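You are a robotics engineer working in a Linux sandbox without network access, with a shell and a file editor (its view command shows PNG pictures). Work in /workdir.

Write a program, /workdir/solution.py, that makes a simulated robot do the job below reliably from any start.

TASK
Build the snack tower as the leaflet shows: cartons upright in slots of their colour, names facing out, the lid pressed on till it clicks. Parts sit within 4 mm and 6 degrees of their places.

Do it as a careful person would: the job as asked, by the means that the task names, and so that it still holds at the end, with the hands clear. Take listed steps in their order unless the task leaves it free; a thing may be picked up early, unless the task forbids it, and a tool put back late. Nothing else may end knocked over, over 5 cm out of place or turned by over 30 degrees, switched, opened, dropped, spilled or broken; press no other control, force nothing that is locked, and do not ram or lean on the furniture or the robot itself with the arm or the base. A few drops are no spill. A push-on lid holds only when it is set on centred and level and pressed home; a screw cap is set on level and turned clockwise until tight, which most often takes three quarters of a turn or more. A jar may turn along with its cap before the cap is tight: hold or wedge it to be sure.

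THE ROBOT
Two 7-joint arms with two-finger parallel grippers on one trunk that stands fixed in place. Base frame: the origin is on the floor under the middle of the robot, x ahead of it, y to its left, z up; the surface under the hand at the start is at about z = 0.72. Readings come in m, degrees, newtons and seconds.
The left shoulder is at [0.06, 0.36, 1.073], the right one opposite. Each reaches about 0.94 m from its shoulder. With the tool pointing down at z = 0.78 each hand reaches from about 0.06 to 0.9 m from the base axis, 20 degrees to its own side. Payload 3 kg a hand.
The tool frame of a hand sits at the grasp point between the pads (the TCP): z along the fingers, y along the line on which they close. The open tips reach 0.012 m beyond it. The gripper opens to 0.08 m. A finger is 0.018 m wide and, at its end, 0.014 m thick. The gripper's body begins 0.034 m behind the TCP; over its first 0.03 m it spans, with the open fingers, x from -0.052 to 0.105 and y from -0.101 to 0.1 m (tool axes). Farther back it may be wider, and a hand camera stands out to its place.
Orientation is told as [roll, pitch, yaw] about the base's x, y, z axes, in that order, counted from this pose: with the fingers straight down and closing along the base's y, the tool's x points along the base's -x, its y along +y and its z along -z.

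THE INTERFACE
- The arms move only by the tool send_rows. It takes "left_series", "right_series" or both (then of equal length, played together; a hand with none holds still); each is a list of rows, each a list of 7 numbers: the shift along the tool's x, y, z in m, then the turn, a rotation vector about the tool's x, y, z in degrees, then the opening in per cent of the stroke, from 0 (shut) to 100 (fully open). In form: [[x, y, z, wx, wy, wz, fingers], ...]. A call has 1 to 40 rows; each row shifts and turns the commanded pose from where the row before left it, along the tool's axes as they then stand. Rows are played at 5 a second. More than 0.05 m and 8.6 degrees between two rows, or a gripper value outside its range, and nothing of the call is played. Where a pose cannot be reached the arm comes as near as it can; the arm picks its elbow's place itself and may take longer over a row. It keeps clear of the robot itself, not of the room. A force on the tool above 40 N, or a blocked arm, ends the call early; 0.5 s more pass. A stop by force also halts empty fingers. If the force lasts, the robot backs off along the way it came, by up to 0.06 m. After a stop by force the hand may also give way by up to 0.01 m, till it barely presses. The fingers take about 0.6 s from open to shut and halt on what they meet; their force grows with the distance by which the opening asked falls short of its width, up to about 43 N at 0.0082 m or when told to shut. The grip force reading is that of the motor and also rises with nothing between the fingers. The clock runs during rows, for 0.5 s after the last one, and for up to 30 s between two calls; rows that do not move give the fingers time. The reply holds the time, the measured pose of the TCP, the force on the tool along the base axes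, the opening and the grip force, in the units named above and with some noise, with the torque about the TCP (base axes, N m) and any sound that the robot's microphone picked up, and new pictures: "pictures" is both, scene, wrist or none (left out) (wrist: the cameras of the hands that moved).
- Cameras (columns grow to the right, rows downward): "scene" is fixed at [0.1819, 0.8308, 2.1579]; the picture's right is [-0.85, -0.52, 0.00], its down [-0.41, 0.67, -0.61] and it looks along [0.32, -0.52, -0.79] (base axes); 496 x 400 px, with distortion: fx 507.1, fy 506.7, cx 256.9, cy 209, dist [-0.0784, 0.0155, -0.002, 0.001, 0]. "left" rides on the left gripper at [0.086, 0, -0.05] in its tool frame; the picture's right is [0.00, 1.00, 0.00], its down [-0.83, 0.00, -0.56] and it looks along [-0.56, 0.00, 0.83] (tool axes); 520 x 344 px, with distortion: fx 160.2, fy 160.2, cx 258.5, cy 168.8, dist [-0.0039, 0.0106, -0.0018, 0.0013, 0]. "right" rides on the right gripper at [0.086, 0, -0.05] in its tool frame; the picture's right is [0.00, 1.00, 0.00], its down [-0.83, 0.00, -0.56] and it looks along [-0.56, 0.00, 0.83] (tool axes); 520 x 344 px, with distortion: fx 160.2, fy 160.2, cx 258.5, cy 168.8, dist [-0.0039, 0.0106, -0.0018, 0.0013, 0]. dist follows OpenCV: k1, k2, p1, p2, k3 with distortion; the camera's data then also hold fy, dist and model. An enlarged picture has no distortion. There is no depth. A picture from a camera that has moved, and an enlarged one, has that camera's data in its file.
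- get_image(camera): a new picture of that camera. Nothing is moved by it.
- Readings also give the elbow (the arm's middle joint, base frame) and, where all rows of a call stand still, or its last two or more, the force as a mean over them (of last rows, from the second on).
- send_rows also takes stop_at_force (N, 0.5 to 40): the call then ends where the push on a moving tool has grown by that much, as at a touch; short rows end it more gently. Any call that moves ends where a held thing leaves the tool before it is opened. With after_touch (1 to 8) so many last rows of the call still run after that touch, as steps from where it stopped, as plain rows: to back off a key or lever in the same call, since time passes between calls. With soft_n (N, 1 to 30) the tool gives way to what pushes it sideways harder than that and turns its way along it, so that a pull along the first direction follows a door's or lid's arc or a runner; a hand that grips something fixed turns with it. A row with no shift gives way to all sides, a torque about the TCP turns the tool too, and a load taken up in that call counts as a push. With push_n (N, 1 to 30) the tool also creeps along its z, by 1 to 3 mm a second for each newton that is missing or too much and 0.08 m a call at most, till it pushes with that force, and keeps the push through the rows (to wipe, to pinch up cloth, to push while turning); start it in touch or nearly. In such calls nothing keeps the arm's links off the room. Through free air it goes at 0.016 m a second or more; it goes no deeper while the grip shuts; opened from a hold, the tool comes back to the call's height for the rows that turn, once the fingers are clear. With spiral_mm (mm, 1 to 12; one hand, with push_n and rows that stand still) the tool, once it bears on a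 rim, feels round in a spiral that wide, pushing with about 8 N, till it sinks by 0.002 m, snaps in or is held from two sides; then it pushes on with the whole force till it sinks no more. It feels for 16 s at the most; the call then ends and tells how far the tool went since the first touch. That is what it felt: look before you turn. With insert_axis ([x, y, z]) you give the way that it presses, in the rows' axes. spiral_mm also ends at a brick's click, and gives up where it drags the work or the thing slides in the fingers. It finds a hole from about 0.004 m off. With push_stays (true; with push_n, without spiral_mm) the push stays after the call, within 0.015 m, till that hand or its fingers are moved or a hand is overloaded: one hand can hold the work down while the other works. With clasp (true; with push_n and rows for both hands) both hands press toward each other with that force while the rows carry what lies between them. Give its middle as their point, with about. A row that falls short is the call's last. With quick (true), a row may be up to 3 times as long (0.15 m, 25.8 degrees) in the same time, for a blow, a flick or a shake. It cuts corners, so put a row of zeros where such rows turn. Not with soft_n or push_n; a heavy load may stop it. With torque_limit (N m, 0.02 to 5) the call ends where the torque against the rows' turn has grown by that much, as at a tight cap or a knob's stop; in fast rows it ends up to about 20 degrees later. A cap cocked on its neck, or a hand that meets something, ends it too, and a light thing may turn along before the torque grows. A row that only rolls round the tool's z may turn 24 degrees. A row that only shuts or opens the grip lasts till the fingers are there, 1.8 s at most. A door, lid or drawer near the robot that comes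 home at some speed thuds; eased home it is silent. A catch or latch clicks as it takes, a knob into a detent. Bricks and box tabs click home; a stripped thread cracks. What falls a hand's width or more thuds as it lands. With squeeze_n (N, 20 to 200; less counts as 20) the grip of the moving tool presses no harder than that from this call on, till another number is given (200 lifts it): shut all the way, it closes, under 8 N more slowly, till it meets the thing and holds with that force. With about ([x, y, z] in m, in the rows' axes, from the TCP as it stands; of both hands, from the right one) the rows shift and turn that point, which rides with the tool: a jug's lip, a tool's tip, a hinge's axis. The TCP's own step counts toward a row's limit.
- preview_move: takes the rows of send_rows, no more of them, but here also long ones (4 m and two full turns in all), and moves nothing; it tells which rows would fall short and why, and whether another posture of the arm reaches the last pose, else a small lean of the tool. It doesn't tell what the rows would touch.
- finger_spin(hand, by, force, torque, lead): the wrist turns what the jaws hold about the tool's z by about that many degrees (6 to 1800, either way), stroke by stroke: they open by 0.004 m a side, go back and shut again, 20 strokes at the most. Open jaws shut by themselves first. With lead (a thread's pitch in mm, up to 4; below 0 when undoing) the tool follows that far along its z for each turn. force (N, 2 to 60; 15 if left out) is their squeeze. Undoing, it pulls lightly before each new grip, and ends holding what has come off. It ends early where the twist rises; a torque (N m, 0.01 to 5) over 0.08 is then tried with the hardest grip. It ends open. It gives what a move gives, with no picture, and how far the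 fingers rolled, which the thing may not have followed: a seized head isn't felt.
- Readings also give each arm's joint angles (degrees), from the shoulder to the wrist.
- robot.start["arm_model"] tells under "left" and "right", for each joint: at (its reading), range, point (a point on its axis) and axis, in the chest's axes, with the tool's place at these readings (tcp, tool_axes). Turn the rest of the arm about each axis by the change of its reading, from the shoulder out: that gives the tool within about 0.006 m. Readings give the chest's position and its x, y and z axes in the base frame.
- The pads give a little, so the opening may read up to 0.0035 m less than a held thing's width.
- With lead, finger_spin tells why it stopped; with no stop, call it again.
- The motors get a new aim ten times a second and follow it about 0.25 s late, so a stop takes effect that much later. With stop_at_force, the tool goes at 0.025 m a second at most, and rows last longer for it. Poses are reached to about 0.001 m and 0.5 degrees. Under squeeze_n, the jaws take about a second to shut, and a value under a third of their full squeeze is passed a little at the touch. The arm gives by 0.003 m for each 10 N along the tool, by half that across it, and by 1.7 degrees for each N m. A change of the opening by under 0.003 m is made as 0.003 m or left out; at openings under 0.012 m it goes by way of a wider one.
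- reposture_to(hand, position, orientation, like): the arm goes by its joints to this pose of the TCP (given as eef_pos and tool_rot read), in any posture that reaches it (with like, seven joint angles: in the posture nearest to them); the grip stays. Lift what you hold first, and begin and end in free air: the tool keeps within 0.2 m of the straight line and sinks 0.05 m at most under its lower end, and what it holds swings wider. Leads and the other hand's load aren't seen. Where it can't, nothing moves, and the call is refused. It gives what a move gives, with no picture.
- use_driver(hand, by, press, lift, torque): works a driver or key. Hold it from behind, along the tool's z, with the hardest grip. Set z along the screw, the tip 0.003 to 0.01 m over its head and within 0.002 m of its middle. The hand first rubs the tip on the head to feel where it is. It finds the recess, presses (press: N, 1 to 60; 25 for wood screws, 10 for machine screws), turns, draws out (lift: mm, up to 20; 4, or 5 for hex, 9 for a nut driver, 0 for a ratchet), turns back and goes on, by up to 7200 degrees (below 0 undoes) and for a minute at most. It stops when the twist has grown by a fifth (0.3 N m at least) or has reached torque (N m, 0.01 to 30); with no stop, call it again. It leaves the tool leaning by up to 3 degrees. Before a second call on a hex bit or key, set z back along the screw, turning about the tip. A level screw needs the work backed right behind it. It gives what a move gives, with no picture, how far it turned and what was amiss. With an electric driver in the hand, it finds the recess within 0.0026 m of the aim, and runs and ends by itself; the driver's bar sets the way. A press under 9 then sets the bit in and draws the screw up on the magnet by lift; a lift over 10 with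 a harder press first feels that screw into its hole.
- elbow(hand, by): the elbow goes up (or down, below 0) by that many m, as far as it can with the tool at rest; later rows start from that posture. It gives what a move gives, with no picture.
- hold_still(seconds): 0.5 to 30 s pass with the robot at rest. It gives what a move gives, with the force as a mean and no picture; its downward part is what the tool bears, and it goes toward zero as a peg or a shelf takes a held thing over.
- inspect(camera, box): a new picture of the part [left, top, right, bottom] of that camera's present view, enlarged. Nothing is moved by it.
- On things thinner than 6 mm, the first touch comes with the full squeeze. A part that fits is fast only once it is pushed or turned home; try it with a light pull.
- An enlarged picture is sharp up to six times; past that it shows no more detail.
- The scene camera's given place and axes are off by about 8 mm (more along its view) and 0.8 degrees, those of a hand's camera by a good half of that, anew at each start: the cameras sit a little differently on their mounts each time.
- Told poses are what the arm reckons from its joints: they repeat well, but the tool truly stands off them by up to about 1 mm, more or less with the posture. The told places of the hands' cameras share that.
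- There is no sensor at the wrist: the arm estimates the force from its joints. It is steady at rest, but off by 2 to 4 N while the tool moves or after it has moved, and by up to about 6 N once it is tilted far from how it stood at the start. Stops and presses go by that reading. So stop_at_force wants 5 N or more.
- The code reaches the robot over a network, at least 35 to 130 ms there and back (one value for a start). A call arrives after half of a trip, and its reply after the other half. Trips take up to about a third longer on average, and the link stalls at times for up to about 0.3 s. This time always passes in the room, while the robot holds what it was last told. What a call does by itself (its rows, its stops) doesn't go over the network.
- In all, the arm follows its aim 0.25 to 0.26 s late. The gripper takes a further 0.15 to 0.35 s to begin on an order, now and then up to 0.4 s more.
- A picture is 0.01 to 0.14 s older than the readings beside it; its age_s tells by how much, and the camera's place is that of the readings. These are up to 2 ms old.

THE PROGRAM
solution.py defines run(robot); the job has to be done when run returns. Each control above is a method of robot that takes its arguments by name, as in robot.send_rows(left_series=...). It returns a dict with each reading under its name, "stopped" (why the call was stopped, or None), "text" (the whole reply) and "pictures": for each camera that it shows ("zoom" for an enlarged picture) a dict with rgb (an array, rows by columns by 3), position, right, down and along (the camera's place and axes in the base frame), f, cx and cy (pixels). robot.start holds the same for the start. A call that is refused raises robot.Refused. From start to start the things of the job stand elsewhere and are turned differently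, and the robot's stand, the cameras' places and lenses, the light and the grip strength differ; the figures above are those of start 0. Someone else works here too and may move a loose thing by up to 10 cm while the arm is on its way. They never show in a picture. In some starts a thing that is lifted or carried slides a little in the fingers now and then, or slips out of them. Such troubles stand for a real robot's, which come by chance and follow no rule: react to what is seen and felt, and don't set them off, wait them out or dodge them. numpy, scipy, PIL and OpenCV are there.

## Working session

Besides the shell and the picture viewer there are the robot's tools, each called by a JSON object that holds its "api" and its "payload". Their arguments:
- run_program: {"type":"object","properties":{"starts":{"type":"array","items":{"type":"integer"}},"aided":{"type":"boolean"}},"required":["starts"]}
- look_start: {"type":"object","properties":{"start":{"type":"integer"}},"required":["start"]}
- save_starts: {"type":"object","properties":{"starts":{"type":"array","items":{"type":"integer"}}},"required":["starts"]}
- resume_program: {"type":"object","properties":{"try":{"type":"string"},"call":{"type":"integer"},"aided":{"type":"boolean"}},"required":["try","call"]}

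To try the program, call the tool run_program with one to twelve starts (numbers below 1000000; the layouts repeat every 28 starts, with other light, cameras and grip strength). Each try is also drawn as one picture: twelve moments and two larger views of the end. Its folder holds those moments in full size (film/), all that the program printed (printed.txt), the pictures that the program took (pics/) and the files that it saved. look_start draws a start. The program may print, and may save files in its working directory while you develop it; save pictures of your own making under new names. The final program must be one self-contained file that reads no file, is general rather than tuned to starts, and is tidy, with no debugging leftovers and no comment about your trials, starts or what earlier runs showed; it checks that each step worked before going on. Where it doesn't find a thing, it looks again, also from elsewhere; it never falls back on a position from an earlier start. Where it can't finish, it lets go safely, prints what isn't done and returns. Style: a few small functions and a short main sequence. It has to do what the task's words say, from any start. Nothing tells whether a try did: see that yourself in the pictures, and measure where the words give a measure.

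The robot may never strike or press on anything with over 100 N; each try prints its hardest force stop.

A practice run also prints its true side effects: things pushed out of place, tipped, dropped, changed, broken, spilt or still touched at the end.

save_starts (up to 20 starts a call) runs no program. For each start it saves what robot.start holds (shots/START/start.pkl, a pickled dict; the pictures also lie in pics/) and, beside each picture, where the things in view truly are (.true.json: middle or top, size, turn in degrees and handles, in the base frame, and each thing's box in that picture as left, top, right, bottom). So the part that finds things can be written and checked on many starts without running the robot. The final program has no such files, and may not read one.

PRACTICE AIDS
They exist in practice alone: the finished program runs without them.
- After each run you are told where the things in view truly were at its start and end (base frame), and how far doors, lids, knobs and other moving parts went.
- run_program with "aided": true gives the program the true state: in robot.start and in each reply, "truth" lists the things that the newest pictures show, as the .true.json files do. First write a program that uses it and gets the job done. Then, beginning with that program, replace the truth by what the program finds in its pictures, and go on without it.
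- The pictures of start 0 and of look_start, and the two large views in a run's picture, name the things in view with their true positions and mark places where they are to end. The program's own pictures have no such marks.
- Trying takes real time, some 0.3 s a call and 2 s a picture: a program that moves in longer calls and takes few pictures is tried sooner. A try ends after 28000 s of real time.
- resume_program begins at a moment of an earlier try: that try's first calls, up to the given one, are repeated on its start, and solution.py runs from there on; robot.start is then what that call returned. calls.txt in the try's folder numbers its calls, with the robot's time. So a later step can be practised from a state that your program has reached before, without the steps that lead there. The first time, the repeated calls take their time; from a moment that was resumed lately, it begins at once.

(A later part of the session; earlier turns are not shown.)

```bash
cd /workdir && ls && wc -l src/*.py && cat mk.sh && cat src/10_geometry.py src/20_vision.py
```

```text
__pycache__
base.py
dev
last.py
lay.py
mk.sh
mont.py
o.png
pics
rect.py
runs
shots
solution.py
src
src_v1
start0
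v
  157 src/10_geometry.py
  185 src/20_vision.py
  143 src/25_find.py
   92 src/30_reach.py
  149 src/40_arm.py
  198 src/50_plan.py
  359 src/60_job.py
 1283 total
#!/bin/bash
cd /workdir; cat src/[1-6]*.py > solution.py; [ "$1" = final ] || cat dev/trace.py >> solution.py; python3 -m py_compile solution.py && wc -l solution.py
"""Builds the snack tower of the leaflet.

The hand cameras find the parts by colour and measure them by their edges. Each part is
gripped so that both its place on the table and its seat are in reach and clear of the rest,
measured again in the fingers, set in by feel and looked at once more.
"""
from collections import namedtuple
from copy import copy
from functools import cache
from itertools import permutations, product

import cv2
import numpy as np
from scipy.ndimage import gaussian_filter1d
from scipy.spatial.transform import Rotation

# ---------------------------------------------------------------- geometry (metres, degrees)

TABLE = 0.72
UP = np.array([0.0, 0.0, 1.0])
DOWN = np.diag([-1.0, 1.0, -1.0, 1.0])


def frame(x=0.0, y=0.0, z=0.0, yaw=0.0, pitch=0.0, roll=0.0):
    pose = np.eye(4)
    pose[:3, :3] = Rotation.from_euler("xyz", [roll, pitch, yaw], degrees=True).as_matrix()
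    pose[:3, 3] = x, y, z
    return pose


def nudge(change):
    """The pose of a shift followed by a rotation vector in radians."""
    pose = np.eye(4)
    pose[:3, :3] = Rotation.from_rotvec(change[3:]).as_matrix()
    pose[:3, 3] = change[:3]
    return pose


def change_of(pose):
    return np.r_[pose[:3, 3], Rotation.from_matrix(pose[:3, :3]).as_rotvec()]


def inv(pose):
    return np.linalg.inv(pose)


def apply(pose, points):
    """Points (n, 3) carried by one pose or by each of a stack of poses."""
    return points @ np.swapaxes(pose[..., :3, :3], -1, -2) + pose[..., None, :3, 3]


def unit(vectors):
    return vectors / np.maximum(np.linalg.norm(vectors, axis=-1, keepdims=True), 1e-12)


def dot(a, b):
    return (a * b).sum(-1, keepdims=True)


def raised(pose, height):
    return frame(z=height) @ pose


def yaw_of(pose):
    return np.degrees(np.arctan2(pose[1, 0] - pose[0, 1], pose[0, 0] + pose[1, 1]))


def upright(pose, height):
    return frame(*pose[:2, 3], height, yaw_of(pose))


def wrap(angle, period=360):
    return (angle + period / 2) % period - period / 2


def apart(a, b):
    """Distance and angle between two poses."""
    step = inv(a) @ b
    return np.linalg.norm(step[:3, 3]), np.degrees(Rotation.from_matrix(step[:3, :3]).magnitude())


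def distance(points, solids):
    """Signed distance of points from the nearest solid; a solid without depth is a cylinder."""
    nearest = np.ones(points.shape[:-1])
    for pose, (width, depth, bottom, top) in solids:
        x, y, z = np.moveaxis((points - pose[:3, 3]) @ pose[:3, :3], -1, 0)
        out = [np.maximum(bottom - z, z - top)]
        out += [abs(x) - width / 2, abs(y) - depth / 2] if depth else [np.hypot(x, y) - width / 2]
        outside = np.sqrt(sum(np.maximum(d, 0) ** 2 for d in out))
        nearest = np.minimum(nearest, outside + np.minimum(np.maximum.reduce(out), 0))
    return nearest


# ---------------------------------------------------------------- the kit
# A part's frame stands in the middle of its foot; its name, or the tier's bow, faces along -y.

CARTONS = ("yellow", "green", "purple")
BOXES = (*CARTONS, "column")
SHAPES = {  # solids as width, depth (None: round), bottom, top
    "large tier": [(0.184, None, 0, 0.022)],
    "yellow": [(0.052, 0.020, 0, 0.088)],
    "green": [(0.052, 0.020, 0, 0.088)],
    "column": [(0.036, 0.036, 0, 0.090), (0.022, 0.022, 0.090, 0.103)],
    "small tier": [(0.124, None, 0, 0.022), (0.026, None, 0.022, 0.078), (0.015, None, 0.078, 0.085)],
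    "purple": [(0.038, 0.016, 0, 0.070)],
    "lid": [(0.108, None, 0, 0.012), (0.024, None, 0.012, 0.036)],
    "topper": [(0.0044, None, 0, 0.050)],
    "stand": [(0.036, 0.036, 0, 0.025)],
    "rack": [(0.28, 0.085, 0, 0.034)],
    "leaflet": [],
}
OFF_CENTRE = {
    "large tier": [(frame(y=-0.1), (0.058, 0.022, 0, 0.022))],
    "rack": [(frame(0.06 * i - 0.004, 0.0225 if i % 2 else -0.0225), shape) for i in range(-2, 3)
             for shape in ((0.008, 0.008, 0, 0.1), (0.007, 0.068, 0.098, 0.254))],
    "topper": [(frame(z=0.078, roll=90), (0.062, None, -0.001, 0.001))],
    "leaflet": [(frame(roll=-36), (0.43, 0.012, 0, 0.335))],
}
LARGE_SLOTS = [frame(yaw=yaw) @ frame(y=-0.065, z=0.006) for yaw in range(0, 360, 60)]
SMALL_SLOTS = [frame(yaw=yaw) @ frame(y=-0.039, z=0.006) for yaw in range(0, 360, 90)]
STEPS = {  # in the leaflet's order: what holds the part, its seats there, how deep it goes in
    "yellow": ("large tier", LARGE_SLOTS[0::2], 0.016),
    "green": ("large tier", LARGE_SLOTS[1::2], 0.016),
    "column": ("large tier", [frame(z=0.006)], 0.016),
    "small tier": ("column", [frame(z=0.090)], 0.013),
    "purple": ("small tier", SMALL_SLOTS, 0.016),
    "lid": ("small tier", [frame(z=0.078)], 0.007),
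    "topper": ("lid", [frame(z=0.0115)], 0.0245),
}
SYMMETRY = {"column": 4, "small tier": 4, "lid": 8, "topper": 2}
GRIPS = {  # height of the grip, width between the pads for each turn of the hand, greatest tilt
    "large tier": (0.023, dict.fromkeys(range(0, 360, 90), 0.0), 20),  # shut fingers in its socket
    "yellow": (0.076, {0: 0.020, 90: 0.052, 180: 0.020, 270: 0.052}, 40),
    "green": (0.076, {0: 0.020, 90: 0.052, 180: 0.020, 270: 0.052}, 40),
    "column": (0.079, dict.fromkeys(range(0, 360, 90), 0.036), 40),
    "small tier": (0.062, dict.fromkeys(range(0, 360, 15), 0.026), 30),
    "purple": (0.059, {0: 0.016, 90: 0.038, 180: 0.016, 270: 0.038}, 40),
    "lid": (0.029, dict.fromkeys(range(0, 360, 15), 0.024), 30),
    "topper": (0.090, {0: 0.002, 180: 0.002}, 40),
}


class Part:
    def __init__(self, kind, pose):
        self.kind, self.pose = kind, pose
        self.seat = None  # the number of its seat once it is in the tower
        self.read = kind not in CARTONS  # whether it is known which side bears the name

    def solids(self):
        return [(self.pose, shape) for shape in SHAPES[self.kind]] + [
            (self.pose @ pose, shape) for pose, shape in OFF_CENTRE.get(self.kind, [])]


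def solids_of(parts, *but):
    return [solid for part in parts if part not in but for solid in part.solids()]


# ---------------------------------------------------------------- seeing

ON_TABLE = np.array([0.01, 0.01, 0, 0, 0, 0.2])  # how far a fit may shift (m) and turn (rad) a pose
LEANING = np.array([0.005, 0.005, 0, 0.015, 0.015, 0.2])
MOUNT = np.array([0.005, 0.005, 0.01, 0.008, 0.008, 0.008])
PRINTED_FRAMES = {  # slots in a tier, the distances of their frames' edges from its middle, half their width
    "large tier": (6, (0.0486, 0.0516, 0.0786, 0.0854), 0.0315),
    "small tier": (4, (0.0246, 0.0276, 0.0505, 0.0576), 0.0245),
}


def hidden(eye, points, solids, skin=0.0004):
    """Whether a solid lies between the eye and each of the points."""
    covered = np.zeros(points.shape[:-1], bool)
    for pose, (width, depth, bottom, top) in solids:
        start, way = (eye - pose[:3, 3]) @ pose[:3, :3], (points - eye) @ pose[:3, :3] + 1e-12
        half = np.array([width, depth or width]) / 2 - skin
        low, high = (np.r_[-half, bottom + skin] - start) / way, (np.r_[half, top - skin] - start) / way
        enter, leave = np.minimum(low, high).max(-1), np.maximum(low, high).min(-1)
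        if not depth:
            a, b = (way[..., :2] ** 2).sum(-1), way[..., :2] @ start[:2]
            root = np.sqrt(np.maximum(b ** 2 - a * (start[:2] @ start[:2] - half[0] ** 2), 0))
            enter, leave = np.maximum(enter, (-b - root) / a), np.minimum(leave, (-b + root) / a)
        covered |= (enter < leave) & (enter < 1) & (leave > 0)
    return covered


class View:
    """An undistorted picture of a hand's camera."""

    def __init__(self, arm, picture, tool, gap):
        self.arm, self.rgb = arm, picture["rgb"].astype(np.float32)
        self.focal, self.middle = picture["f"], np.array([picture["cx"], picture["cy"]])
        self.told = frame(*picture["position"])
        self.told[:3, :3] = Rotation.from_matrix(
            np.column_stack([picture[axis] for axis in ("right", "down", "along")])).as_matrix()
        self.masks = {}
        self.hand = [(tool, (0.066, 0.21, -0.1, -0.031))] + [
            (tool @ frame(y=side * (gap / 2 + out)), shape) for side in (-1, 1) for out, shape in FINGER_BLOCKS]

    def camera(self):
        return self.told @ self.arm.mount

    def project(self, points):
        local = apply(inv(self.camera()), points)
        return local[..., :2] / np.maximum(local[..., 2:], 1e-4) * self.focal + self.middle

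    def shows(self, points, solids=()):
        pixels = self.project(points)
        inside = ((pixels > 2) & (pixels < np.array(self.rgb.shape[1::-1]) - 3)).all(-1)
        return inside & ~hidden(self.camera()[:3, 3], points, [*self.hand, *solids])

    def sample(self, pixels, image=None):
        image = self.rgb if image is None else image
        flat = pixels.reshape(len(pixels), -1, 2).astype(np.float32)
        values = cv2.remap(image, flat, None, cv2.INTER_LINEAR, borderMode=cv2.BORDER_REPLICATE)
        return values.reshape(pixels.shape[:-1] + image.shape[2:])

    def mask(self, colour):
        """Where the picture has this colour, judged against the grey of the table."""
        if colour not in self.masks:
            balanced = cv2.GaussianBlur(self.rgb / np.float32(self.arm.grey), (0, 0), 0.6)
            self.masks[colour] = np.float32(cv2.inRange(cv2.cvtColor(balanced, cv2.COLOR_RGB2HSV), *COLOURS[colour]) > 0)
        return self.masks[colour]


COLOURS = {  # least and greatest hue, saturation and brightness
    "yellow": ((36, 0.35, 0.5), (75, 1, 9)), "green": ((115, 0.14, 0.2), (165, 1, 9)),
    "purple": ((245, 0.17, 0.25), (295, 1, 9)), "pink": ((320, 0.26, 0.6), (355, 1, 9)),
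    "white": ((0, 0, 1.35), (360, 0.2, 9)), "wood": ((10, 0.25, 0.4), (38, 1, 9)),
}
FINGER_BLOCKS = [(0.008, (0.021, 0.017, -0.012, 0.013)), (0.016, (0.026, 0.028, -0.024, -0.006)),
                 (0.026, (0.026, 0.034, -0.034, -0.018))]


def line(start, end, spacing=0.004):
    """Samples of an edge: pairs of points close behind each other."""
    start, way = np.array(start, float), np.subtract(end, start)
    count = max(int(np.linalg.norm(way) / spacing), 2)
    return start + ((np.arange(count) + 0.5)[:, None, None] / count + [[0], [0.001]]) * way


def ring(radius, height):
    angles = np.linspace(0, 2 * np.pi, int(radius * 900) + 16, endpoint=False)[:, None] + [0, 0.001]
    return np.stack([radius * np.cos(angles), radius * np.sin(angles), np.full_like(angles, height)], -1)


def white_edges(kind):
    """Borders of the white tops, each running with the white on its left."""
    if kind not in ("large tier", "small tier", "lid"):
        return []
    width, _, _, top = SHAPES[kind][0]
    count, radii, half = PRINTED_FRAMES.get(kind, (0, (0, 0), 0))
    lines = [line((-x, -r, top), (x, -r, top), 0.006) for r, x in zip(radii, 0.85 * half * np.array([1, -1, 1, -1]))]
    lines += [line((half, 0.001 - radii[-1], top), (half, -radii[-2], top))[:, ::-1],
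              line((-half, 0.001 - radii[-1], top), (-half, -radii[-2], top))]
    return [ring(width / 2, top)] + [apply(frame(yaw=360 * i / count), edge) for i in range(count) for edge in lines]


def outline(part, eye=np.ones(3)):
    """Samples of a part's edges in its frame, for an eye at that place, and which border on white."""
    edges = white_edges(part.kind)
    white = sum(map(len, edges))
    if part.kind == "topper":
        tip = nudge(np.r_[0, 0, 0.0022, np.cross(UP, unit(eye * [1, 1, 0])) * np.arccos(unit(eye)[2])])
        edges = [apply(frame(y=np.sign(eye[1]) * 0.0007, z=0.078, roll=90), ring(0.0287, 0)),
                 apply(tip, ring(0.0022, 0))]
    for width, depth, bottom, top in SHAPES[part.kind]:
        if depth:
            corners = np.array([(1, 1), (1, -1), (-1, -1), (-1, 1)]) * [width / 2, depth / 2]
            for a, b in zip(corners, np.roll(corners, 1, 0)):
                edges += [line((*a, top), (*b, top), 0.003), line((*a, bottom), (*b, bottom), 0.004)]
        else:
            spread = np.arccos(min(width / 2 / np.hypot(*eye[:2]), 1))
            angles = np.arctan2(eye[1], eye[0]) + np.array([-spread, spread])
            corners = width / 2 * np.column_stack([np.cos(angles), np.sin(angles)])
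            edges += [ring(width / 2, top)] * (0.01 < width < 0.1)
        edges += [line((*corner, bottom), (*corner, top), 0.006) for corner in corners]
    samples = np.concatenate(edges)
    return samples, np.arange(len(samples)) < white


def nearest_edges(view, samples, white, scope):
    """For each sample: its normal in the picture, and how far along it the likeliest edge lies."""
    pixels = view.project(samples)
    along = unit(pixels[:, 1] - pixels[:, 0])
    normal = along[:, ::-1] * [1, -1]
    steps = np.arange(-1, 1.001, 1 / (int(5 * scope.max()) + 6)) * (2.5 * scope.max() + 3)
    pitch = steps[1] - steps[0]
    colours = np.log(60 + view.sample(pixels[:, None, None, 0] + steps[:, None, None] * normal[:, None, None]
                                      + np.array([[-1.2], [0], [1.2]]) * along[:, None, None]).mean(2))
    slope, whiter = [gaussian_filter1d(c, 0.7 / pitch, axis=1, order=1) / pitch for c in (colours, colours.min(2))]
    slope = np.where(white[:, None], 1.5 * whiter, np.linalg.norm(slope, axis=2))
    before, here, after = slope[:, :-2], slope[:, 1:-1], slope[:, 2:]
    shift = steps[1:-1] + pitch / 2 * (before - after) / np.minimum(before - 2 * here + after, -1e-9)
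    score = (here >= before) * (here >= after) * np.sqrt(np.maximum(here - 0.018, 0))
    score = score * np.exp(-0.5 * (steps[1:-1] / scope[:, None]) ** 2)
    best = np.arange(len(samples)), score.argmax(1)
    return normal, np.where(score[best] > 0.003, shift[best], 99)


def fit(views, part, others, slack=ON_TABLE, scope=0.003, pivot=None, arms=(), give=0.0):
    """Moves the part about the pivot, and these arms' cameras, till its outline lies on the pictures' edges.

    The part may be squeezed by about `give` a side along the pivot's y.
    Returns the share of the outline that was found; NaN where too little of it is in view.
    """
    pivot = frame(*part.pose[:3, 3]) if pivot is None else pivot
    offset, mounts = inv(pivot) @ part.pose, [arm.mount for arm in arms]
    slack = np.concatenate([slack] + [MOUNT] * len(arms) + [[give]])
    change, share = np.zeros(len(slack)), 0
    for scope in np.r_[np.geomspace(scope, 0.0005, 7), 0.0004]:
        rows, misses, scales = [], [], []
        for view in views:
            to_camera = inv(view.camera()) @ part.pose
            samples, white = outline(part, inv(to_camera)[:3, 3])
            seen = view.shows(apply(part.pose, samples[:, 0]), others + part.solids())
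            if seen.any():
                samples = samples[seen]
                local, lever = apply(to_camera, samples[:, 0]), apply(offset, samples[:, 0])
                pixels = np.maximum(max(scope, give) * view.focal / local[:, 2], 0.8)
                normal, miss = nearest_edges(view, apply(part.pose, samples), white[seen], pixels)
                pull = np.c_[normal, -dot(normal, local[:, :2]) / local[:, 2:]] * view.focal / local[:, 2:]
                own = pull @ (to_camera @ inv(offset))[:3, :3]
                rows.append(np.hstack([own, np.cross(lever, own)] + [
                    np.c_[-pull, np.cross(pull, local)] * (arm is view.arm) for arm in arms
                ] + [own[:, 1:2] * lever[:, 1:2] / abs(lever[:, 1]).max()]))
                misses.append(miss)
                scales.append(pixels)
        if sum(map(len, rows)) < 15:
            return np.nan
        rows, miss, scale = np.vstack(rows) * slack, np.concatenate(misses), np.concatenate(scales)
        step = np.zeros(len(slack))
        for _ in range(5):
            weighted = rows.T * (miss < 99) / (1.2 * scale ** 2 + 4 * (miss - rows @ step) ** 2)
            step = np.linalg.solve(weighted @ rows + np.eye(len(slack)), weighted @ miss - change)
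        change[:-1] += step[:-1]
        share = np.mean(abs(miss - rows @ step) < 1.5 * scale)
        moves = [nudge(move) for move in (change * slack)[:-1].reshape(-1, 6)]
        part.pose = pivot @ moves[0] @ offset
        for arm, mount, move in zip(arms, mounts, moves[1:]):
            arm.mount = mount @ move
    return share
```

```bash
cd /workdir && cat src/25_find.py src/30_reach.py
```

```text
# ---------------------------------------------------------------- finding

CELL = 0.003
AREA = np.stack(np.meshgrid(np.arange(0.3, 1.14, CELL), np.arange(-0.72, 0.52, CELL), [TABLE], indexing="ij"), -1)[:, :, 0]


def patch(width, depth, y=0.0, yaws=(0,)):
    return [(frame(yaw=yaw) @ frame(y=y), (width, depth, -1, 1)) for yaw in yaws]


MARKS = {  # how many there are, the turns to try, and patches of colour with their heights
    "large tier": (1, range(0, 120, 5), [("white", 0.022, patch(0.184, None)),
                                         ("yellow", 0.022, patch(0.06, 0.008, -0.082, (0, 120, 240))),
                                         ("green", 0.022, patch(0.06, 0.008, -0.082, (60, 180, 300)))]),
    "leaflet": (1, range(-120, -59, 2), [("white", 0.003, patch(0.41, 0.03, 0.012))]),
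    "rack": (1, range(-20, 21, 2), [("wood", 0.034, patch(0.28, 0.085))]),
    "small tier": (1, range(0, 90, 5), [("white", 0.022, patch(0.124, None)),
                                        ("purple", 0.022, patch(0.047, 0.008, -0.054, (0, 90, 180, 270)))]),
    "lid": (1, [0], [("white", 0.012, patch(0.108, None)), ("yellow", 0.03, patch(0.024, None))]),
    "yellow": (3, range(0, 180, 6), [("yellow", 0.088, patch(0.052, 0.020))]),
    "column": (1, range(0, 90, 6), [("yellow", 0.085, patch(0.036, 0.036)), ("yellow", 0.102, patch(0.022, 0.022))]),
    "green": (3, range(0, 180, 6), [("green", 0.088, patch(0.052, 0.020))]),
    "purple": (4, range(0, 180, 6), [("purple", 0.070, patch(0.038, 0.016))]),
    "topper": (1, range(0, 180, 6), [("pink", 0.084, patch(0.056, 0.007))]),
}
LEAST_SCORE = {"large tier": 0.05, "small tier": 0.12, "lid": 0.2, "column": 0.25}


def table_grey(views):
    middle = AREA[80:180:3, 140:300:3]
    return np.median(np.vstack([view.sample(view.project(middle))[view.shows(middle)] for view in views]), 0)


def votes(views, colour, height, solids):
    """For each cell of the table at this height: how well the views agree that it has the colour."""
    points = AREA + height * UP
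    yes, count = 0, 0.6
    for view in views:
        seen = cv2.resize(np.float32(view.shows(points[1::3, 1::3], solids)), points.shape[1::-1])
        yes, count = yes + seen * view.sample(view.project(points), view.mask(colour)), count + seen
    return (yes / count) ** 2


def stencil(patches, yaw, open_back):
    """Weights that add up the inside of the patches and take off their surroundings."""
    reach = int(max(np.hypot(*pose[:2, 3]) + np.hypot(w, d or 0) / 2 for pose, (w, d, _, _) in patches) / CELL) + 5
    steps = np.arange(-reach, reach + 1) * CELL
    cells = apply(frame(yaw=-yaw), np.stack(np.meshgrid(steps, steps, [0], indexing="ij"), -1)[:, :, 0])
    gap = distance(cells, patches)
    inside = np.clip(0.5 - gap / CELL, 0, 1)
    around = (gap > 0.002) & (gap < 0.011) & (cells[..., 1] < (0.02 if open_back else 1))
    return np.float32(inside / inside.sum() - around / around.sum())


def candidates(views, kind, count, known):
    """The likeliest places of standing things of a kind, away from the known solids, with their scores."""
    _, yaws, marks = MARKS[kind]
    scores = np.zeros((len(yaws), *AREA.shape[:2]))
    for colour, height, patches in marks:
        agreed = votes(views, colour, height, known)
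        scores += [cv2.filter2D(agreed, -1, stencil(patches, yaw, kind == "leaflet") / len(marks)) for yaw in yaws]
    best = scores.max(0) * (distance(AREA + 0.015 * UP, known) > 0.007)
    for _ in range(count):
        cell = np.unravel_index(best.argmax(), best.shape)
        part = Part(kind, frame(*AREA[cell], yaws[scores[:, cell[0], cell[1]].argmax()]))
        yield part, best[cell]
        best = best * (distance(AREA + 0.015 * UP, part.solids()) > 0.012)


def coloured(views, points, colour, solids):
    """How much of what the views show of these points has the colour; NaN if they show too little."""
    values = np.concatenate([view.sample(view.project(points), view.mask(colour))[view.shows(points, solids)]
                             for view in views])
    return values.mean() if len(values) > 5 else np.nan


def match(views, part, others, slack=ON_TABLE, scope=0.003):
    """Fits a part, and tells how well its edges, and the colour of a box, bear the result out."""
    share = fit(views, part, others, slack, scope)
    if part.kind in BOXES:
        width, depth, _, height = SHAPES[part.kind][0]
        top = np.array(list(product(np.linspace(-0.42, 0.42, 7) * width, np.linspace(-0.35, 0.35, 4) * depth, [height])))
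        share *= np.fmin(coloured(views, apply(part.pose, top), MARKS[part.kind][2][0][0], others + part.solids()) / 0.4, 1)
    return share


def find(views, kind, count, known):
    """Up to so many standing things of a kind that both colours and edges bear out."""
    found = []
    for part, score in candidates(views, kind, count + 2, known):
        part.pose = raised(part.pose, 0.006 * (kind == "topper"))
        if len(found) < count and score > LEAST_SCORE.get(kind, 0.3) and (
                kind == "leaflet" or match(views, part, known + solids_of(found), scope=0.004) > 0.52):
            found.append(part)
    return found


def complete(views, parts):
    """Adds the things that the list lacks as far as the views show them; names the kinds still missing."""
    missing = []
    for kind, (count, _, _) in MARKS.items():
        if lacking := count - sum(part.kind == kind for part in parts):
            found = find(views, kind, lacking, solids_of(parts))
            parts += found
            missing += [kind] * (lacking - len(found))
    return missing


def face_bow(views, tier, others):
    """Turns the large tier's frame to the one of its yellow slots that has the bow."""
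    bow = np.array([(x, -0.099, z) for x in (-0.02, -0.012, 0, 0.012, 0.02) for z in (0.008, 0.012, 0.016)])
    tier.pose = max((tier.pose @ frame(yaw=yaw) for yaw in (0, 120, 240)),
                    key=lambda pose: np.fmax(coloured(views, apply(pose, bow), "purple", others + tier.solids()[:1]), 0))


NAME_SIDE = {  # a colour channel, a spot that is lighter on the name's side than a second one, an offset
    "yellow": (0, (0.15, 0.32, 0.70, 0.80), (0.50, 0.62, 0.38, 0.68), 0.0),
    "green": (0, (0.60, 0.85, 0.62, 0.82), (0.12, 0.20, 0.37, 0.46), 0.1),
    "purple": (1, (0.17, 0.37, 0.70, 0.80), (0.15, 0.40, 0.39, 0.48), 0.14),
}


def read_name(views, part, solids):
    """Turns a carton's frame to the side with its name, if the views tell; returns whether that is known."""
    width, depth, _, height = SHAPES[part.kind][0]
    channel, *spots, offset = NAME_SIDE[part.kind]
    spots = np.array([[((u - 0.5) * width, -depth / 2, (1 - v) * height) for u in np.linspace(*spot[:2], 3)
                       for v in np.linspace(*spot[2:], 3)] for spot in spots])
    evidence = 0
    for view in views:
        for sign, pose in ((1, part.pose), (-1, part.pose @ frame(yaw=180))):
            points = apply(pose, spots)
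            if view.shows(points, solids).all():
                light, dark = np.log(view.sample(view.project(points))[..., channel].mean(1) + 18)
                corner, across, down = view.project(apply(pose, [[0, -depth / 2, height], [width, -depth / 2, height],
                                                                 [0, -depth / 2, 0]]))
                area = abs(np.linalg.det([across - corner, down - corner]))
                evidence += sign * np.clip(light - dark + offset, -0.4, 0.4) * np.clip(area / 400 - 0.25, 0, 2)
    if abs(evidence) > (0.6 if part.read else 0.3):
        part.pose, part.read = part.pose @ frame(yaw=180 * (evidence < 0)), True
    return part.read


# ---------------------------------------------------------------- reach and clearance

SIDES = {"left": 1, "right": -1}
UPPER_ARM, FOREARM, WRIST_OFFSET, HAND_LENGTH = 0.3266, 0.3928, 0.088, 0.207
LONGEST = 0.713  # from shoulder to wrist with the elbow still a little bent
FOREARM_RADII = 0.055, 0.055, 0.08, 0.07, 0.07
HAND = np.array([  # balls that fill the hand: x, y, z, radius
    *product((-0.006, 0.006), np.linspace(-0.088, 0.088, 14), [-0.0475], [0.0135]),
    *product([0], np.linspace(-0.083, 0.083, 10), (-0.07, -0.096), [0.021]),
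    *product([0], (-0.03, 0, 0.03), [-0.092], [0.031]),
    *product([-0.039], (-0.004, 0.004), (-0.056, -0.07), [0.014]),
    *product((0.088, 0.098), [0], (-0.06, -0.069), [0.0135]),
    *[(x, 0, 0.44 * x - 0.105, 0.009) for x in (0.04, 0.052, 0.064, 0.076)],
    *[(0.03 * np.cos(a), 0.03 * np.sin(a), -0.124, 0.016) for a in np.arange(8) * np.pi / 4],
    *product([0], [0], (-0.15, -0.18, -0.21, -0.25), [0.047]),
    *product([0], (0.05, 0.07), [-0.133], [0.023]), *product([0], (-0.06, -0.08), [-0.12], [0.011])])
FINGERS = np.array([(x, side * y, z, r) for x in (-0.003, 0.003) for side in (-1, 1) for y, z, r in (
    (0.007, 0.005, 0.007), (0.009, -0.004, 0.0085), (0.014, -0.015, 0.0095), (0.018, -0.026, 0.0095))])


def hand_balls(opening):
    spread = np.r_[np.zeros(len(HAND)), np.sign(FINGERS[:, 1]) / 2][:, None] * [0, 1, 0, 0]
    return np.vstack([HAND, FINGERS]) + np.multiply.outer(opening, spread)


def posture(side, poses):
    """For tool poses, with the elbow up: wrist, elbow, spare reach, spare joint travel, last joint."""
    side = np.asarray(side)[..., None]
    shoulder = [0.06, 0, 1.073] + side * [0, 0.36, 0]
    axis = poses[..., :3, 2]
    knuckle = poses[..., :3, 3] - HAND_LENGTH * axis
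    forearm = unit(knuckle - shoulder)
    for _ in range(6):
        offset = unit(forearm - dot(forearm, axis) * axis)
        wrist = knuckle - WRIST_OFFSET * offset
        span = np.linalg.norm(wrist - shoulder, axis=-1, keepdims=True)
        out = (wrist - shoulder) / span
        over = unit(UP - dot(UP, out) * out)
        along = (span ** 2 + UPPER_ARM ** 2 - FOREARM ** 2) / (2 * span)
        rise = np.sqrt(np.maximum(UPPER_ARM ** 2 - along ** 2, 0.002))
        slope = np.arctan2(rise, span - along) + np.radians(12.1)
        forearm = np.cos(slope) * out - np.sin(slope) * over
    roll = np.degrees(np.arccos(np.clip(dot(unit(np.cross(axis, forearm)), np.cross(over, -out)), -1, 1)))
    bend = np.degrees(np.arccos(np.clip(dot(forearm, axis), -1, 1)))
    spin = np.degrees(np.arctan2(-side * dot(offset, poses[..., :3, 1]), -dot(offset, poses[..., :3, 0])))
    spin = wrap(spin + 45)
    travel = np.minimum.reduce([100 - roll, bend, 164 - abs(spin)])
    return wrist, shoulder + along * out + rise * over, LONGEST - span[..., 0], travel[..., 0], spin[..., 0]


def clearance(side, poses, balls, solids, enough=0.03):
    """Least gap between the solids and the forearm or the balls that ride with the tool."""
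    wrist, elbow = posture(side, poses)[:2]
    across = 0.045 * unit(np.cross(poses[:, :3, 2], elbow - wrist))
    forearm = [wrist + across, wrist - across] + [wrist + t * (elbow - wrist) for t in (0.2, 0.4, 0.6)]
    centres = np.concatenate([apply(poses, balls[..., :3]), np.stack(forearm, 1)], 1)
    radii = np.broadcast_to(np.r_[balls.reshape(-1, *balls.shape[-2:])[0, :, 3], FOREARM_RADII], centres.shape[:2])
    x, y, z = np.ascontiguousarray(np.moveaxis(centres, -1, 0), np.float32)
    reach = np.float32(radii + enough)
    lowest, gaps = z - reach, np.full(radii.shape, enough)
    for pose, (width, depth, bottom, top) in solids:
        spread = np.hypot(width, depth or 0) / 2
        slant = np.hypot(*pose[:2, 2])
        near = lowest < pose[2, 3] + top + slant * spread
        near &= (x - pose[0, 3]) ** 2 + (y - pose[1, 3]) ** 2 < (reach + spread + slant * top) ** 2
        if near.any():
            gap = distance(centres[near], [(pose, (width, depth, bottom, top))]) - radii[near]
            gaps[near] = np.minimum(gaps[near], gap)
    return gaps.min(1)


def strain(side, poses):
    """Cost of poses across the body, or near the end of the arm's reach or of a joint; infinite beyond."""
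    wrist, _, reach, travel, _ = posture(side, poses)
    cost = np.maximum(1 - reach / 0.01, 0) + np.maximum(2 - travel / 20, 0) + np.maximum(-3 * side * wrist[..., 1], 0)
    return np.where((reach < 0) | (travel < 15), np.inf, cost)


def efforts(grips, places, play, solids):
    """For each place of a part and each grip, the cost of coming straight down to it, or infinity."""
    poses = np.array(places)[:, None] @ grips.hold
    sides, widths = [np.broadcast_to(values, poses.shape[:2]) for values in (grips.side, grips.width)]
    cost = np.maximum(strain(sides, poses), strain(sides, raised(poses, 0.09))) + grips.cost / 2
    gap = np.where(np.isfinite(cost), 0.014, 0)
    for height in (0, 0.025, 0.06):
        free = gap > 0.0015
        if free.any():
            balls = hand_balls(widths[free] + play)
            gap[free] = np.minimum(gap[free], clearance(sides[free], raised(poses[free], height), balls, solids, 0.014))
    return cost + np.where(gap > 0.0015, 4 * (1 - gap / 0.014) ** 2, np.inf)
```

```bash
cd /workdir && cat src/40_arm.py src/50_plan.py
```

```text
# ---------------------------------------------------------------- moving


class Surprise(Exception):
    """Things are not as they were last seen."""


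class Stuck(Exception):
    """The job can't go on."""


def glide(side, start, end, step=0.03, turn=7.5):
    """Poses from start to end; the hand turns the way round that its last joint allows."""
    yaws = [yaw_of(pose @ DOWN) for pose in (start, end)]
    leans = [Rotation.from_matrix((pose @ DOWN @ frame(yaw=-yaw))[:3, :3]).as_rotvec()
             for pose, yaw in zip((start, end), yaws)]
    spin = side * (posture(side, end)[4] - posture(side, start)[4])
    spin += wrap(yaws[1] - yaws[0] - spin)
    shift, lean = end[:3, 3] - start[:3, 3], leans[1] - leans[0]
    angle = np.hypot(spin, np.degrees(np.linalg.norm(lean)))
    count = int(max(np.linalg.norm(shift) / step, angle / turn)) + 1
    return [nudge(np.r_[start[:3, 3] + t * shift, leans[0] + t * lean]) @ frame(yaw=yaws[0] + t * spin) @ DOWN
            for t in np.arange(1, count + 1) / count]


def within_reach(side, poses, spare=0.0):
    """The poses, drawn toward the shoulder where they lie too far out."""
    poses = np.array(poses)
    for _ in range(3):
        inward = unit([0.06, 0.36 * side] - poses[:, :2, 3])
        poses[:, :2, 3] += inward * np.maximum(spare - posture(side, poses)[2], 0)[:, None]
    return poses


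def route(side, start, end, balls, solids):
    """Up, across and down, at the least height that keeps the hand and its load clear."""
    lowest, best = max(start[2, 3], end[2, 3]), (-np.inf, None)
    for height in np.arange(lowest, max(lowest, 1.16) + 0.001, 0.02):
        tops = [raised(pose, height - pose[2, 3]) for pose in (start, end)]
        way = within_reach(side, [tops[0], *glide(side, *tops, 0.008, 3)])
        gaps, steps = clearance(side, way, balls, solids), 0.002 * np.arange(len(way))
        ends = np.maximum(gaps[[0, -1]], 0.004) - 0.003
        spare = (gaps - np.minimum(np.minimum(ends[0] + steps, ends[1] + steps[::-1]), 0.02)).min()
        if spare > best[0] + 0.002 or spare >= 0:
            best = spare, tops
        if spare >= 0:
            break
    corners = [start, *best[1], end]
    legs = [glide(side, a, b) for a, b in zip(corners, corners[1:]) if not np.allclose(a, b, atol=1e-4)]
    return [*within_reach(side, [start] + [pose for leg in legs for pose in leg + leg[-1:]])[1:-1], end]


class Arm:
    def __init__(self, robot, name):
        self.robot, self.name, self.side = robot, name, SIDES[name]
        self.reply, self.heard = robot.start, ""
        self.aim, self.opening = self.pose(), self.gap()
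        self.first_pose = self.aim
        self.mount = np.eye(4)  # how the camera truly sits against its told place
        self.grey = None  # how it shows the table
        self.load, self.hold = None, None  # the part in the fingers, and the tool's pose in that part's frame
        self.way_back = None  # the move that would return it
        self.home = frame(0.45, 0.52 * self.side, 1.11) @ DOWN

    def pose(self):
        roll, pitch, yaw = self.reply[self.name + "_tool_rot"]
        return frame(*self.reply[self.name + "_eef_pos"], yaw, pitch, roll) @ DOWN

    def gap(self):
        return self.reply[self.name + "_finger_gap"]

    def force(self):
        return self.reply[self.name + "_ft_force"][2]

    def holds(self):
        return self.gap() - self.opening > 0.0006

    def play(self, poses, **options):
        """Sends the tool through the poses; tells whether it got through without a stop."""
        rows = []
        for a, b in zip([self.aim, *poses], poses):
            step = inv(a) @ b
            turn = Rotation.from_matrix(step[:3, :3]).as_rotvec(degrees=True)
            rows.append(np.r_[step[:3, 3], turn, np.clip(self.opening / 0.0008, 0, 100)].tolist())
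        for first in range(0, len(rows), 40):
            self.reply = self.robot.send_rows(**{self.name + "_series": rows[first:first + 40]}, **options)
            self.heard += self.reply.get("heard") or ""
            if self.reply["stopped"]:
                self.aim = self.pose()
                return False
        off = change_of(inv(poses[-1]) @ self.pose())
        self.aim = poses[-1] @ nudge(off * (1 if np.linalg.norm(off[:3]) > 0.002 else 0.25))
        return True

    def slide(self, end, step=0.02, **options):
        """A straight move."""
        return self.play(glide(self.side, self.aim, end, step, step * 350) + [end], **options)

    def fingers(self, opening, **options):
        self.opening = opening
        self.play([self.aim], **options)

    def grasp(self, kind, width):
        """Shuts the fingers on a part; on a carton step by step, and only so far that it stays whole."""
        if kind not in CARTONS:
            return self.fingers(0, squeeze_n=200)
        for opening in np.arange(width - 0.0045, 0.008, -0.003):
            self.fingers(opening, squeeze_n=20)
            if self.gap() - opening > 0.002:
                break

    def travel(self, end, solids):
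        """Goes to the pose clear of the solids, and arrives with the elbow up, where the arm is truest."""
        if not self.play(route(self.side, self.aim, end, self.balls(), solids)):
            raise Surprise(self.reply["stopped"])
        if apart(self.aim, end)[0] > 0.025:
            self.reply = self.robot.reposture_to(hand=self.name, position=self.home[:3, 3].tolist(), orientation=[0, 0, 0],
                                                 like=list(self.robot.start[self.name + "_joint angles"]))
            self.aim = self.pose()
            raise Surprise(f"the {self.name} arm fell short")
        if np.linalg.norm(posture(self.side, end)[1] - self.reply[self.name + "_elbow"]) > 0.06:
            self.reply = self.robot.elbow(hand=self.name, by=0.2)
            self.aim = self.pose()
            self.slide(end)

    def balls(self):
        """Balls that fill the hand and what it carries, in the tool's frame."""
        balls = hand_balls(max(self.gap(), self.opening))
        if self.load:
            rim = apply(inv(self.hold), outline(self.load)[0][::3, 0])
            balls = np.vstack([balls, np.c_[rim, np.full(len(rim), 0.004)]])
        return balls

    def look(self):
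        picture = self.robot.inspect(camera=self.name, box=[0, 0, 520, 344])["pictures"]["zoom"]
        if self.load:
            self.load.pose = self.pose() @ inv(self.hold)
        return View(self, picture, self.pose(), self.gap())

    def view_from(self, pose):
        """The view, as far as its geometry goes, that the camera would have with the tool at this pose."""
        picture = dict(self.robot.start["pictures"][self.name])
        first = self.first_pose
        for key in ("right", "down", "along"):
            picture[key] = (pose @ inv(first))[:3, :3] @ picture[key]
        picture["position"] = apply(pose @ inv(first), np.array([picture["position"]]))[0]
        return View(self, picture, pose, self.gap())


# ---------------------------------------------------------------- planning

PICK_PLAY, RELEASE_PLAY = 0.011, 0.006  # how much wider than the part the fingers open
DETOUR = 5.0  # the cost of setting a part down on the way
ORDER = ["large tier", *STEPS]
TIER_RIM = np.vstack([ring(0.092, 0.01)[::2, 0], [(x, -0.111, 0.01) for x in np.linspace(-0.028, 0.028, 5)]])
Move = namedtuple("Move", "cost part grip end seat", defaults=[None] * 4)
NO_MOVE = Move(np.inf)


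def grip_table(rows):
    return np.rec.array([(side, *row) for side in SIDES.values() for row in rows],
                        [("side", int), ("hold", float, (4, 4)), ("width", float), ("cost", float)])


@cache
def grips(kind):
    """Ways to hold a standing part squarely: the arm's side, the tool's pose in the part's frame, ..."""
    height, widths, most = GRIPS[kind]
    return grip_table([(frame(z=height, yaw=turn, pitch=tilt) @ DOWN, width, (tilt / 22) ** 2)
                       for turn, width in widths.items() for tilt in range(-most, most + 1, 10)])


@cache
def skew_grips(kind):
    """Ways to take a box by its corners: good for lifting it out of a tight place, not for putting it in."""
    width, depth, _, _ = SHAPES[kind][0]
    return grip_table([(frame(x=shift, z=GRIPS[kind][0], yaw=turn + skew, pitch=tilt) @ DOWN,
                        abs(frame(yaw=turn + skew)[:2, 1]) @ [width, depth],
                        2 + (tilt / 35) ** 2 + (skew / 20) ** 2 + 60 * abs(shift))
                       for turn, skew, tilt in product(range(0, 360, 90), range(-30, 31, 5), range(-55, 56, 5))
                       for shift in ((0,) if turn % 180 or width == depth else (-0.01, 0, 0.01))])


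def best_move(part, ends, solids, seat=None, extra=0, skew=False):
    """The cheapest way to bring the part to one of the end poses."""
    ways = (skew_grips if skew else grips)(part.kind)
    take = efforts(ways, [part.pose], PICK_PLAY, solids)[0]
    best = np.argsort(take)[:max(np.isfinite(take).sum(), 1)][:16 if skew else 120]
    costs = take[best] + efforts(ways[best], ends, RELEASE_PLAY, solids) + np.reshape(extra, (-1, 1))
    end, way = np.unravel_index(costs.argmin(), costs.shape)
    return Move(costs.min(), part, ways[best[way]], ends[end], seat)


def cheapest(moves):
    return min(moves, key=lambda move: move.cost, default=NO_MOVE)


def alike(kind, pose):
    """The poses in which a part fills a seat equally well."""
    count = SYMMETRY.get(kind, 1)
    return [pose @ frame(yaw=360 * i / count) for i in range(count)]


def tower(base):
    """The parts of the finished tower on a large tier at this pose."""
    parts = [Part("large tier", base)]
    for kind, (holder, seats, _) in STEPS.items():
        under = next(part for part in parts if part.kind == holder)
        parts += [Part(kind, under.pose @ seat) for seat in seats]
    return parts


class Scene:
    """What stands where, and the moves that lead from there to the tower."""

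    def __init__(self, parts):
        self.parts = parts
        self.ground = cv2.convexHull(np.float32([part.pose[:2, 3] for part in parts if part.kind in ORDER]))

    def solids(self, *but):
        return solids_of(self.parts, *but) + [(frame(), (4, 4, 0, TABLE))]

    def one(self, kind):
        return next(part for part in self.parts if part.kind == kind)

    def loose(self, kinds=STEPS):
        return [part for part in self.parts if part.kind in kinds and part.seat is None]

    def built(self):
        return [part for part in self.parts if part.seat is not None or part.kind == "large tier"]

    def shift(self, part, pose):
        """Notes a part's new pose; the parts of the tower go together."""
        change = pose @ inv(part.pose)
        for moved in self.built() if part in self.built() else [part]:
            moved.pose = change @ moved.pose

    def open_seats(self, kind):
        holder, seats, _ = STEPS[kind]
        taken = [part.seat for part in self.parts if part.kind == kind]
        return {i: self.one(holder).pose @ seat for i, seat in enumerate(seats) if i not in taken}

    def outlook(self, kind, base, *but):
        """The solids as they will stand when this kind's time comes, and each grip's cost at each of its seats."""
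        earlier, plan = ORDER[:ORDER.index(kind)], tower(base)
        solids = (self.solids(*but, *[part for part in self.parts if part.kind in [*earlier, kind]])
                  + solids_of(part for part in plan if part.kind in earlier))
        seats = [part for part in plan if part.kind == kind]
        return solids, np.array([efforts(grips(kind), alike(kind, seat.pose), RELEASE_PLAY,
                                         solids + solids_of(seats, seat)).min(0) for seat in seats])

    def onward(self, kind, poses, base):
        """For each pose of a loose part, the cost of going from there into each seat when its time comes."""
        solids, give = self.outlook(kind, base)
        return (efforts(grips(kind), poses, PICK_PLAY, solids)[:, None] + give).min(-1)

    def free_places(self, part, keep_clear):
        """A few poses among the parts on the table with room for this one and the fingers."""
        cells = AREA[::5, ::5].reshape(-1, 3)
        cells = cells[[cv2.pointPolygonTest(self.ground, tuple(cell[:2]), True) > -0.01 for cell in cells]]
        room = distance(cells + 0.015 * UP, solids_of(self.parts, part) + keep_clear) - SHAPES[part.kind][0][0] / 2
        worth = np.minimum(room, 0.05) - 0.05 * np.linalg.norm(cells - part.pose[:3, 3], axis=1)
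        spots = []
        for i in np.argsort(-worth):
            if room[i] > 0.012 and len(spots) < 8 and all(np.linalg.norm(cells[i] - s) > 0.05 for s in spots):
                spots.append(cells[i])
        return [frame(*spot, yaw) for spot in spots for yaw in range(0, 360, 30 if part.kind in CARTONS else 120)]

    def aside(self, part, seat=None, base=None, keep_clear=()):
        """The move to a free place from which the part can later go into the seat, or into any."""
        base = self.one("large tier").pose if base is None else base
        ends = self.free_places(part, [(base, (0.24, None, 0, 1)), *keep_clear])
        if not ends or part.kind == "topper":
            return NO_MOVE
        later = np.minimum(self.onward(part.kind, ends, base), 2 * DETOUR)
        later = later.mean(1) / 2 if seat is None else later[:, seat]
        return cheapest(best_move(part, ends, self.solids(part), None, later, skew)
                        for skew in {False, part.kind in BOXES})

    def unblock(self, part):
        """The move that sets aside one of the neighbours which make the part hard to take."""
        near = [other for other in self.loose() if other is not part and apart(other.pose, part.pose)[0] < 0.16]
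        ways = grips(part.kind)
        now = efforts(ways, [part.pose], PICK_PLAY, self.solids(part))
        guilty = [other for other in near
                  if (efforts(ways, [part.pose], PICK_PLAY, self.solids(part, other)) < now - DETOUR).any()]
        return cheapest(self.aside(other, keep_clear=[(part.pose, (0.2, None, 0, 1))]) for other in guilty or near)

    def next_move(self, kind):
        """The move to make now for this step: into a seat if it can be, else one that prepares it."""
        parts, seats = self.loose([kind]), self.open_seats(kind)
        direct = {(part, i): best_move(part, alike(kind, seat), self.solids(part), i)
                  for part in parts for i, seat in seats.items()}
        pairs = min((list(zip(order, seats)) for order in permutations(parts)),
                    key=lambda pairs: sum(min(direct[pair].cost, DETOUR + 2) for pair in pairs))
        move = cheapest(direct[pair] for pair in pairs)
        if move.cost > DETOUR:
            detour = cheapest(self.aside(part, i) for part, i in pairs)
            if detour.cost > DETOUR:
                other = cheapest(map(self.unblock, parts))
                detour = cheapest([detour, other._replace(cost=other.cost + DETOUR)])
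            move = move if move.cost < detour.cost + DETOUR / 2 else detour
        return move

    def rescue(self, kind):
        """The move for a part of a later step that the growing tower would shut in, if there is one."""
        base = self.one("large tier").pose
        for part in self.loose(ORDER[ORDER.index(kind) + 1:]):
            if apart(part.pose, base)[0] < 0.22:
                now, later = [efforts(grips(part.kind), [part.pose], PICK_PLAY, solids).min()
                              for solids in (self.solids(part), self.outlook(part.kind, base, *self.loose())[0])]
                if later > max(now + 1, DETOUR - 1) and (move := self.aside(part)).cost < 2 * DETOUR:
                    return move
        return None

    def hardship(self, base, bound=np.inf):
        """The cost of the hardest seat of a tower on a large tier at this pose."""
        worst = 0
        for kind in ("green", "purple", "topper", "yellow", "column"):
            solids, give = self.outlook(kind, base, *self.loose())
            if kind == "topper":
                give = (give + efforts(grips(kind), [self.one(kind).pose], PICK_PLAY, solids)) / 2
            worst = max(worst, 2 * give.min(1).max())
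            if worst >= bound:
                break
        return worst

    def tier_move(self):
        """The slide of the large tier that brings all seats in reach, if one is needed, and what is in its way."""
        tier = self.one("large tier")
        best, in_way, options = Move(self.hardship(tier.pose)), [], []
        for x, y, turn in product(np.arange(-6, 1) * 0.015, np.arange(-2, 3) * 0.02, range(-60, 61, 20)):
            cost = 2.5 + np.hypot(x, y) / 0.05 + abs(turn) / 60
            if cost < best.cost:
                path = np.array([frame(t * x, t * y) @ tier.pose @ frame(yaw=t * turn) for t in (0.35, 0.7, 1)])
                hit = [part for part in self.parts if part is not tier and apart(part.pose, path[-1])[0] < 0.36
                       and distance(apply(path, TIER_RIM), part.solids()).min() < 0.006]
                if all(part.kind in ORDER[:-1] for part in hit):
                    options.append((cost + 2 * len(hit), path[-1], hit))
        for cost, end, hit in sorted(options, key=lambda option: option[0]):
            if cost + 0.5 < best.cost and (cost := cost + self.hardship(end, best.cost - cost)) < best.cost:
                move = best_move(tier, [end], self.solids(tier, *hit))
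                if cost + move.cost / 2 < best.cost:
                    best, in_way = move._replace(cost=cost + move.cost / 2), hit
        return best, in_way
```

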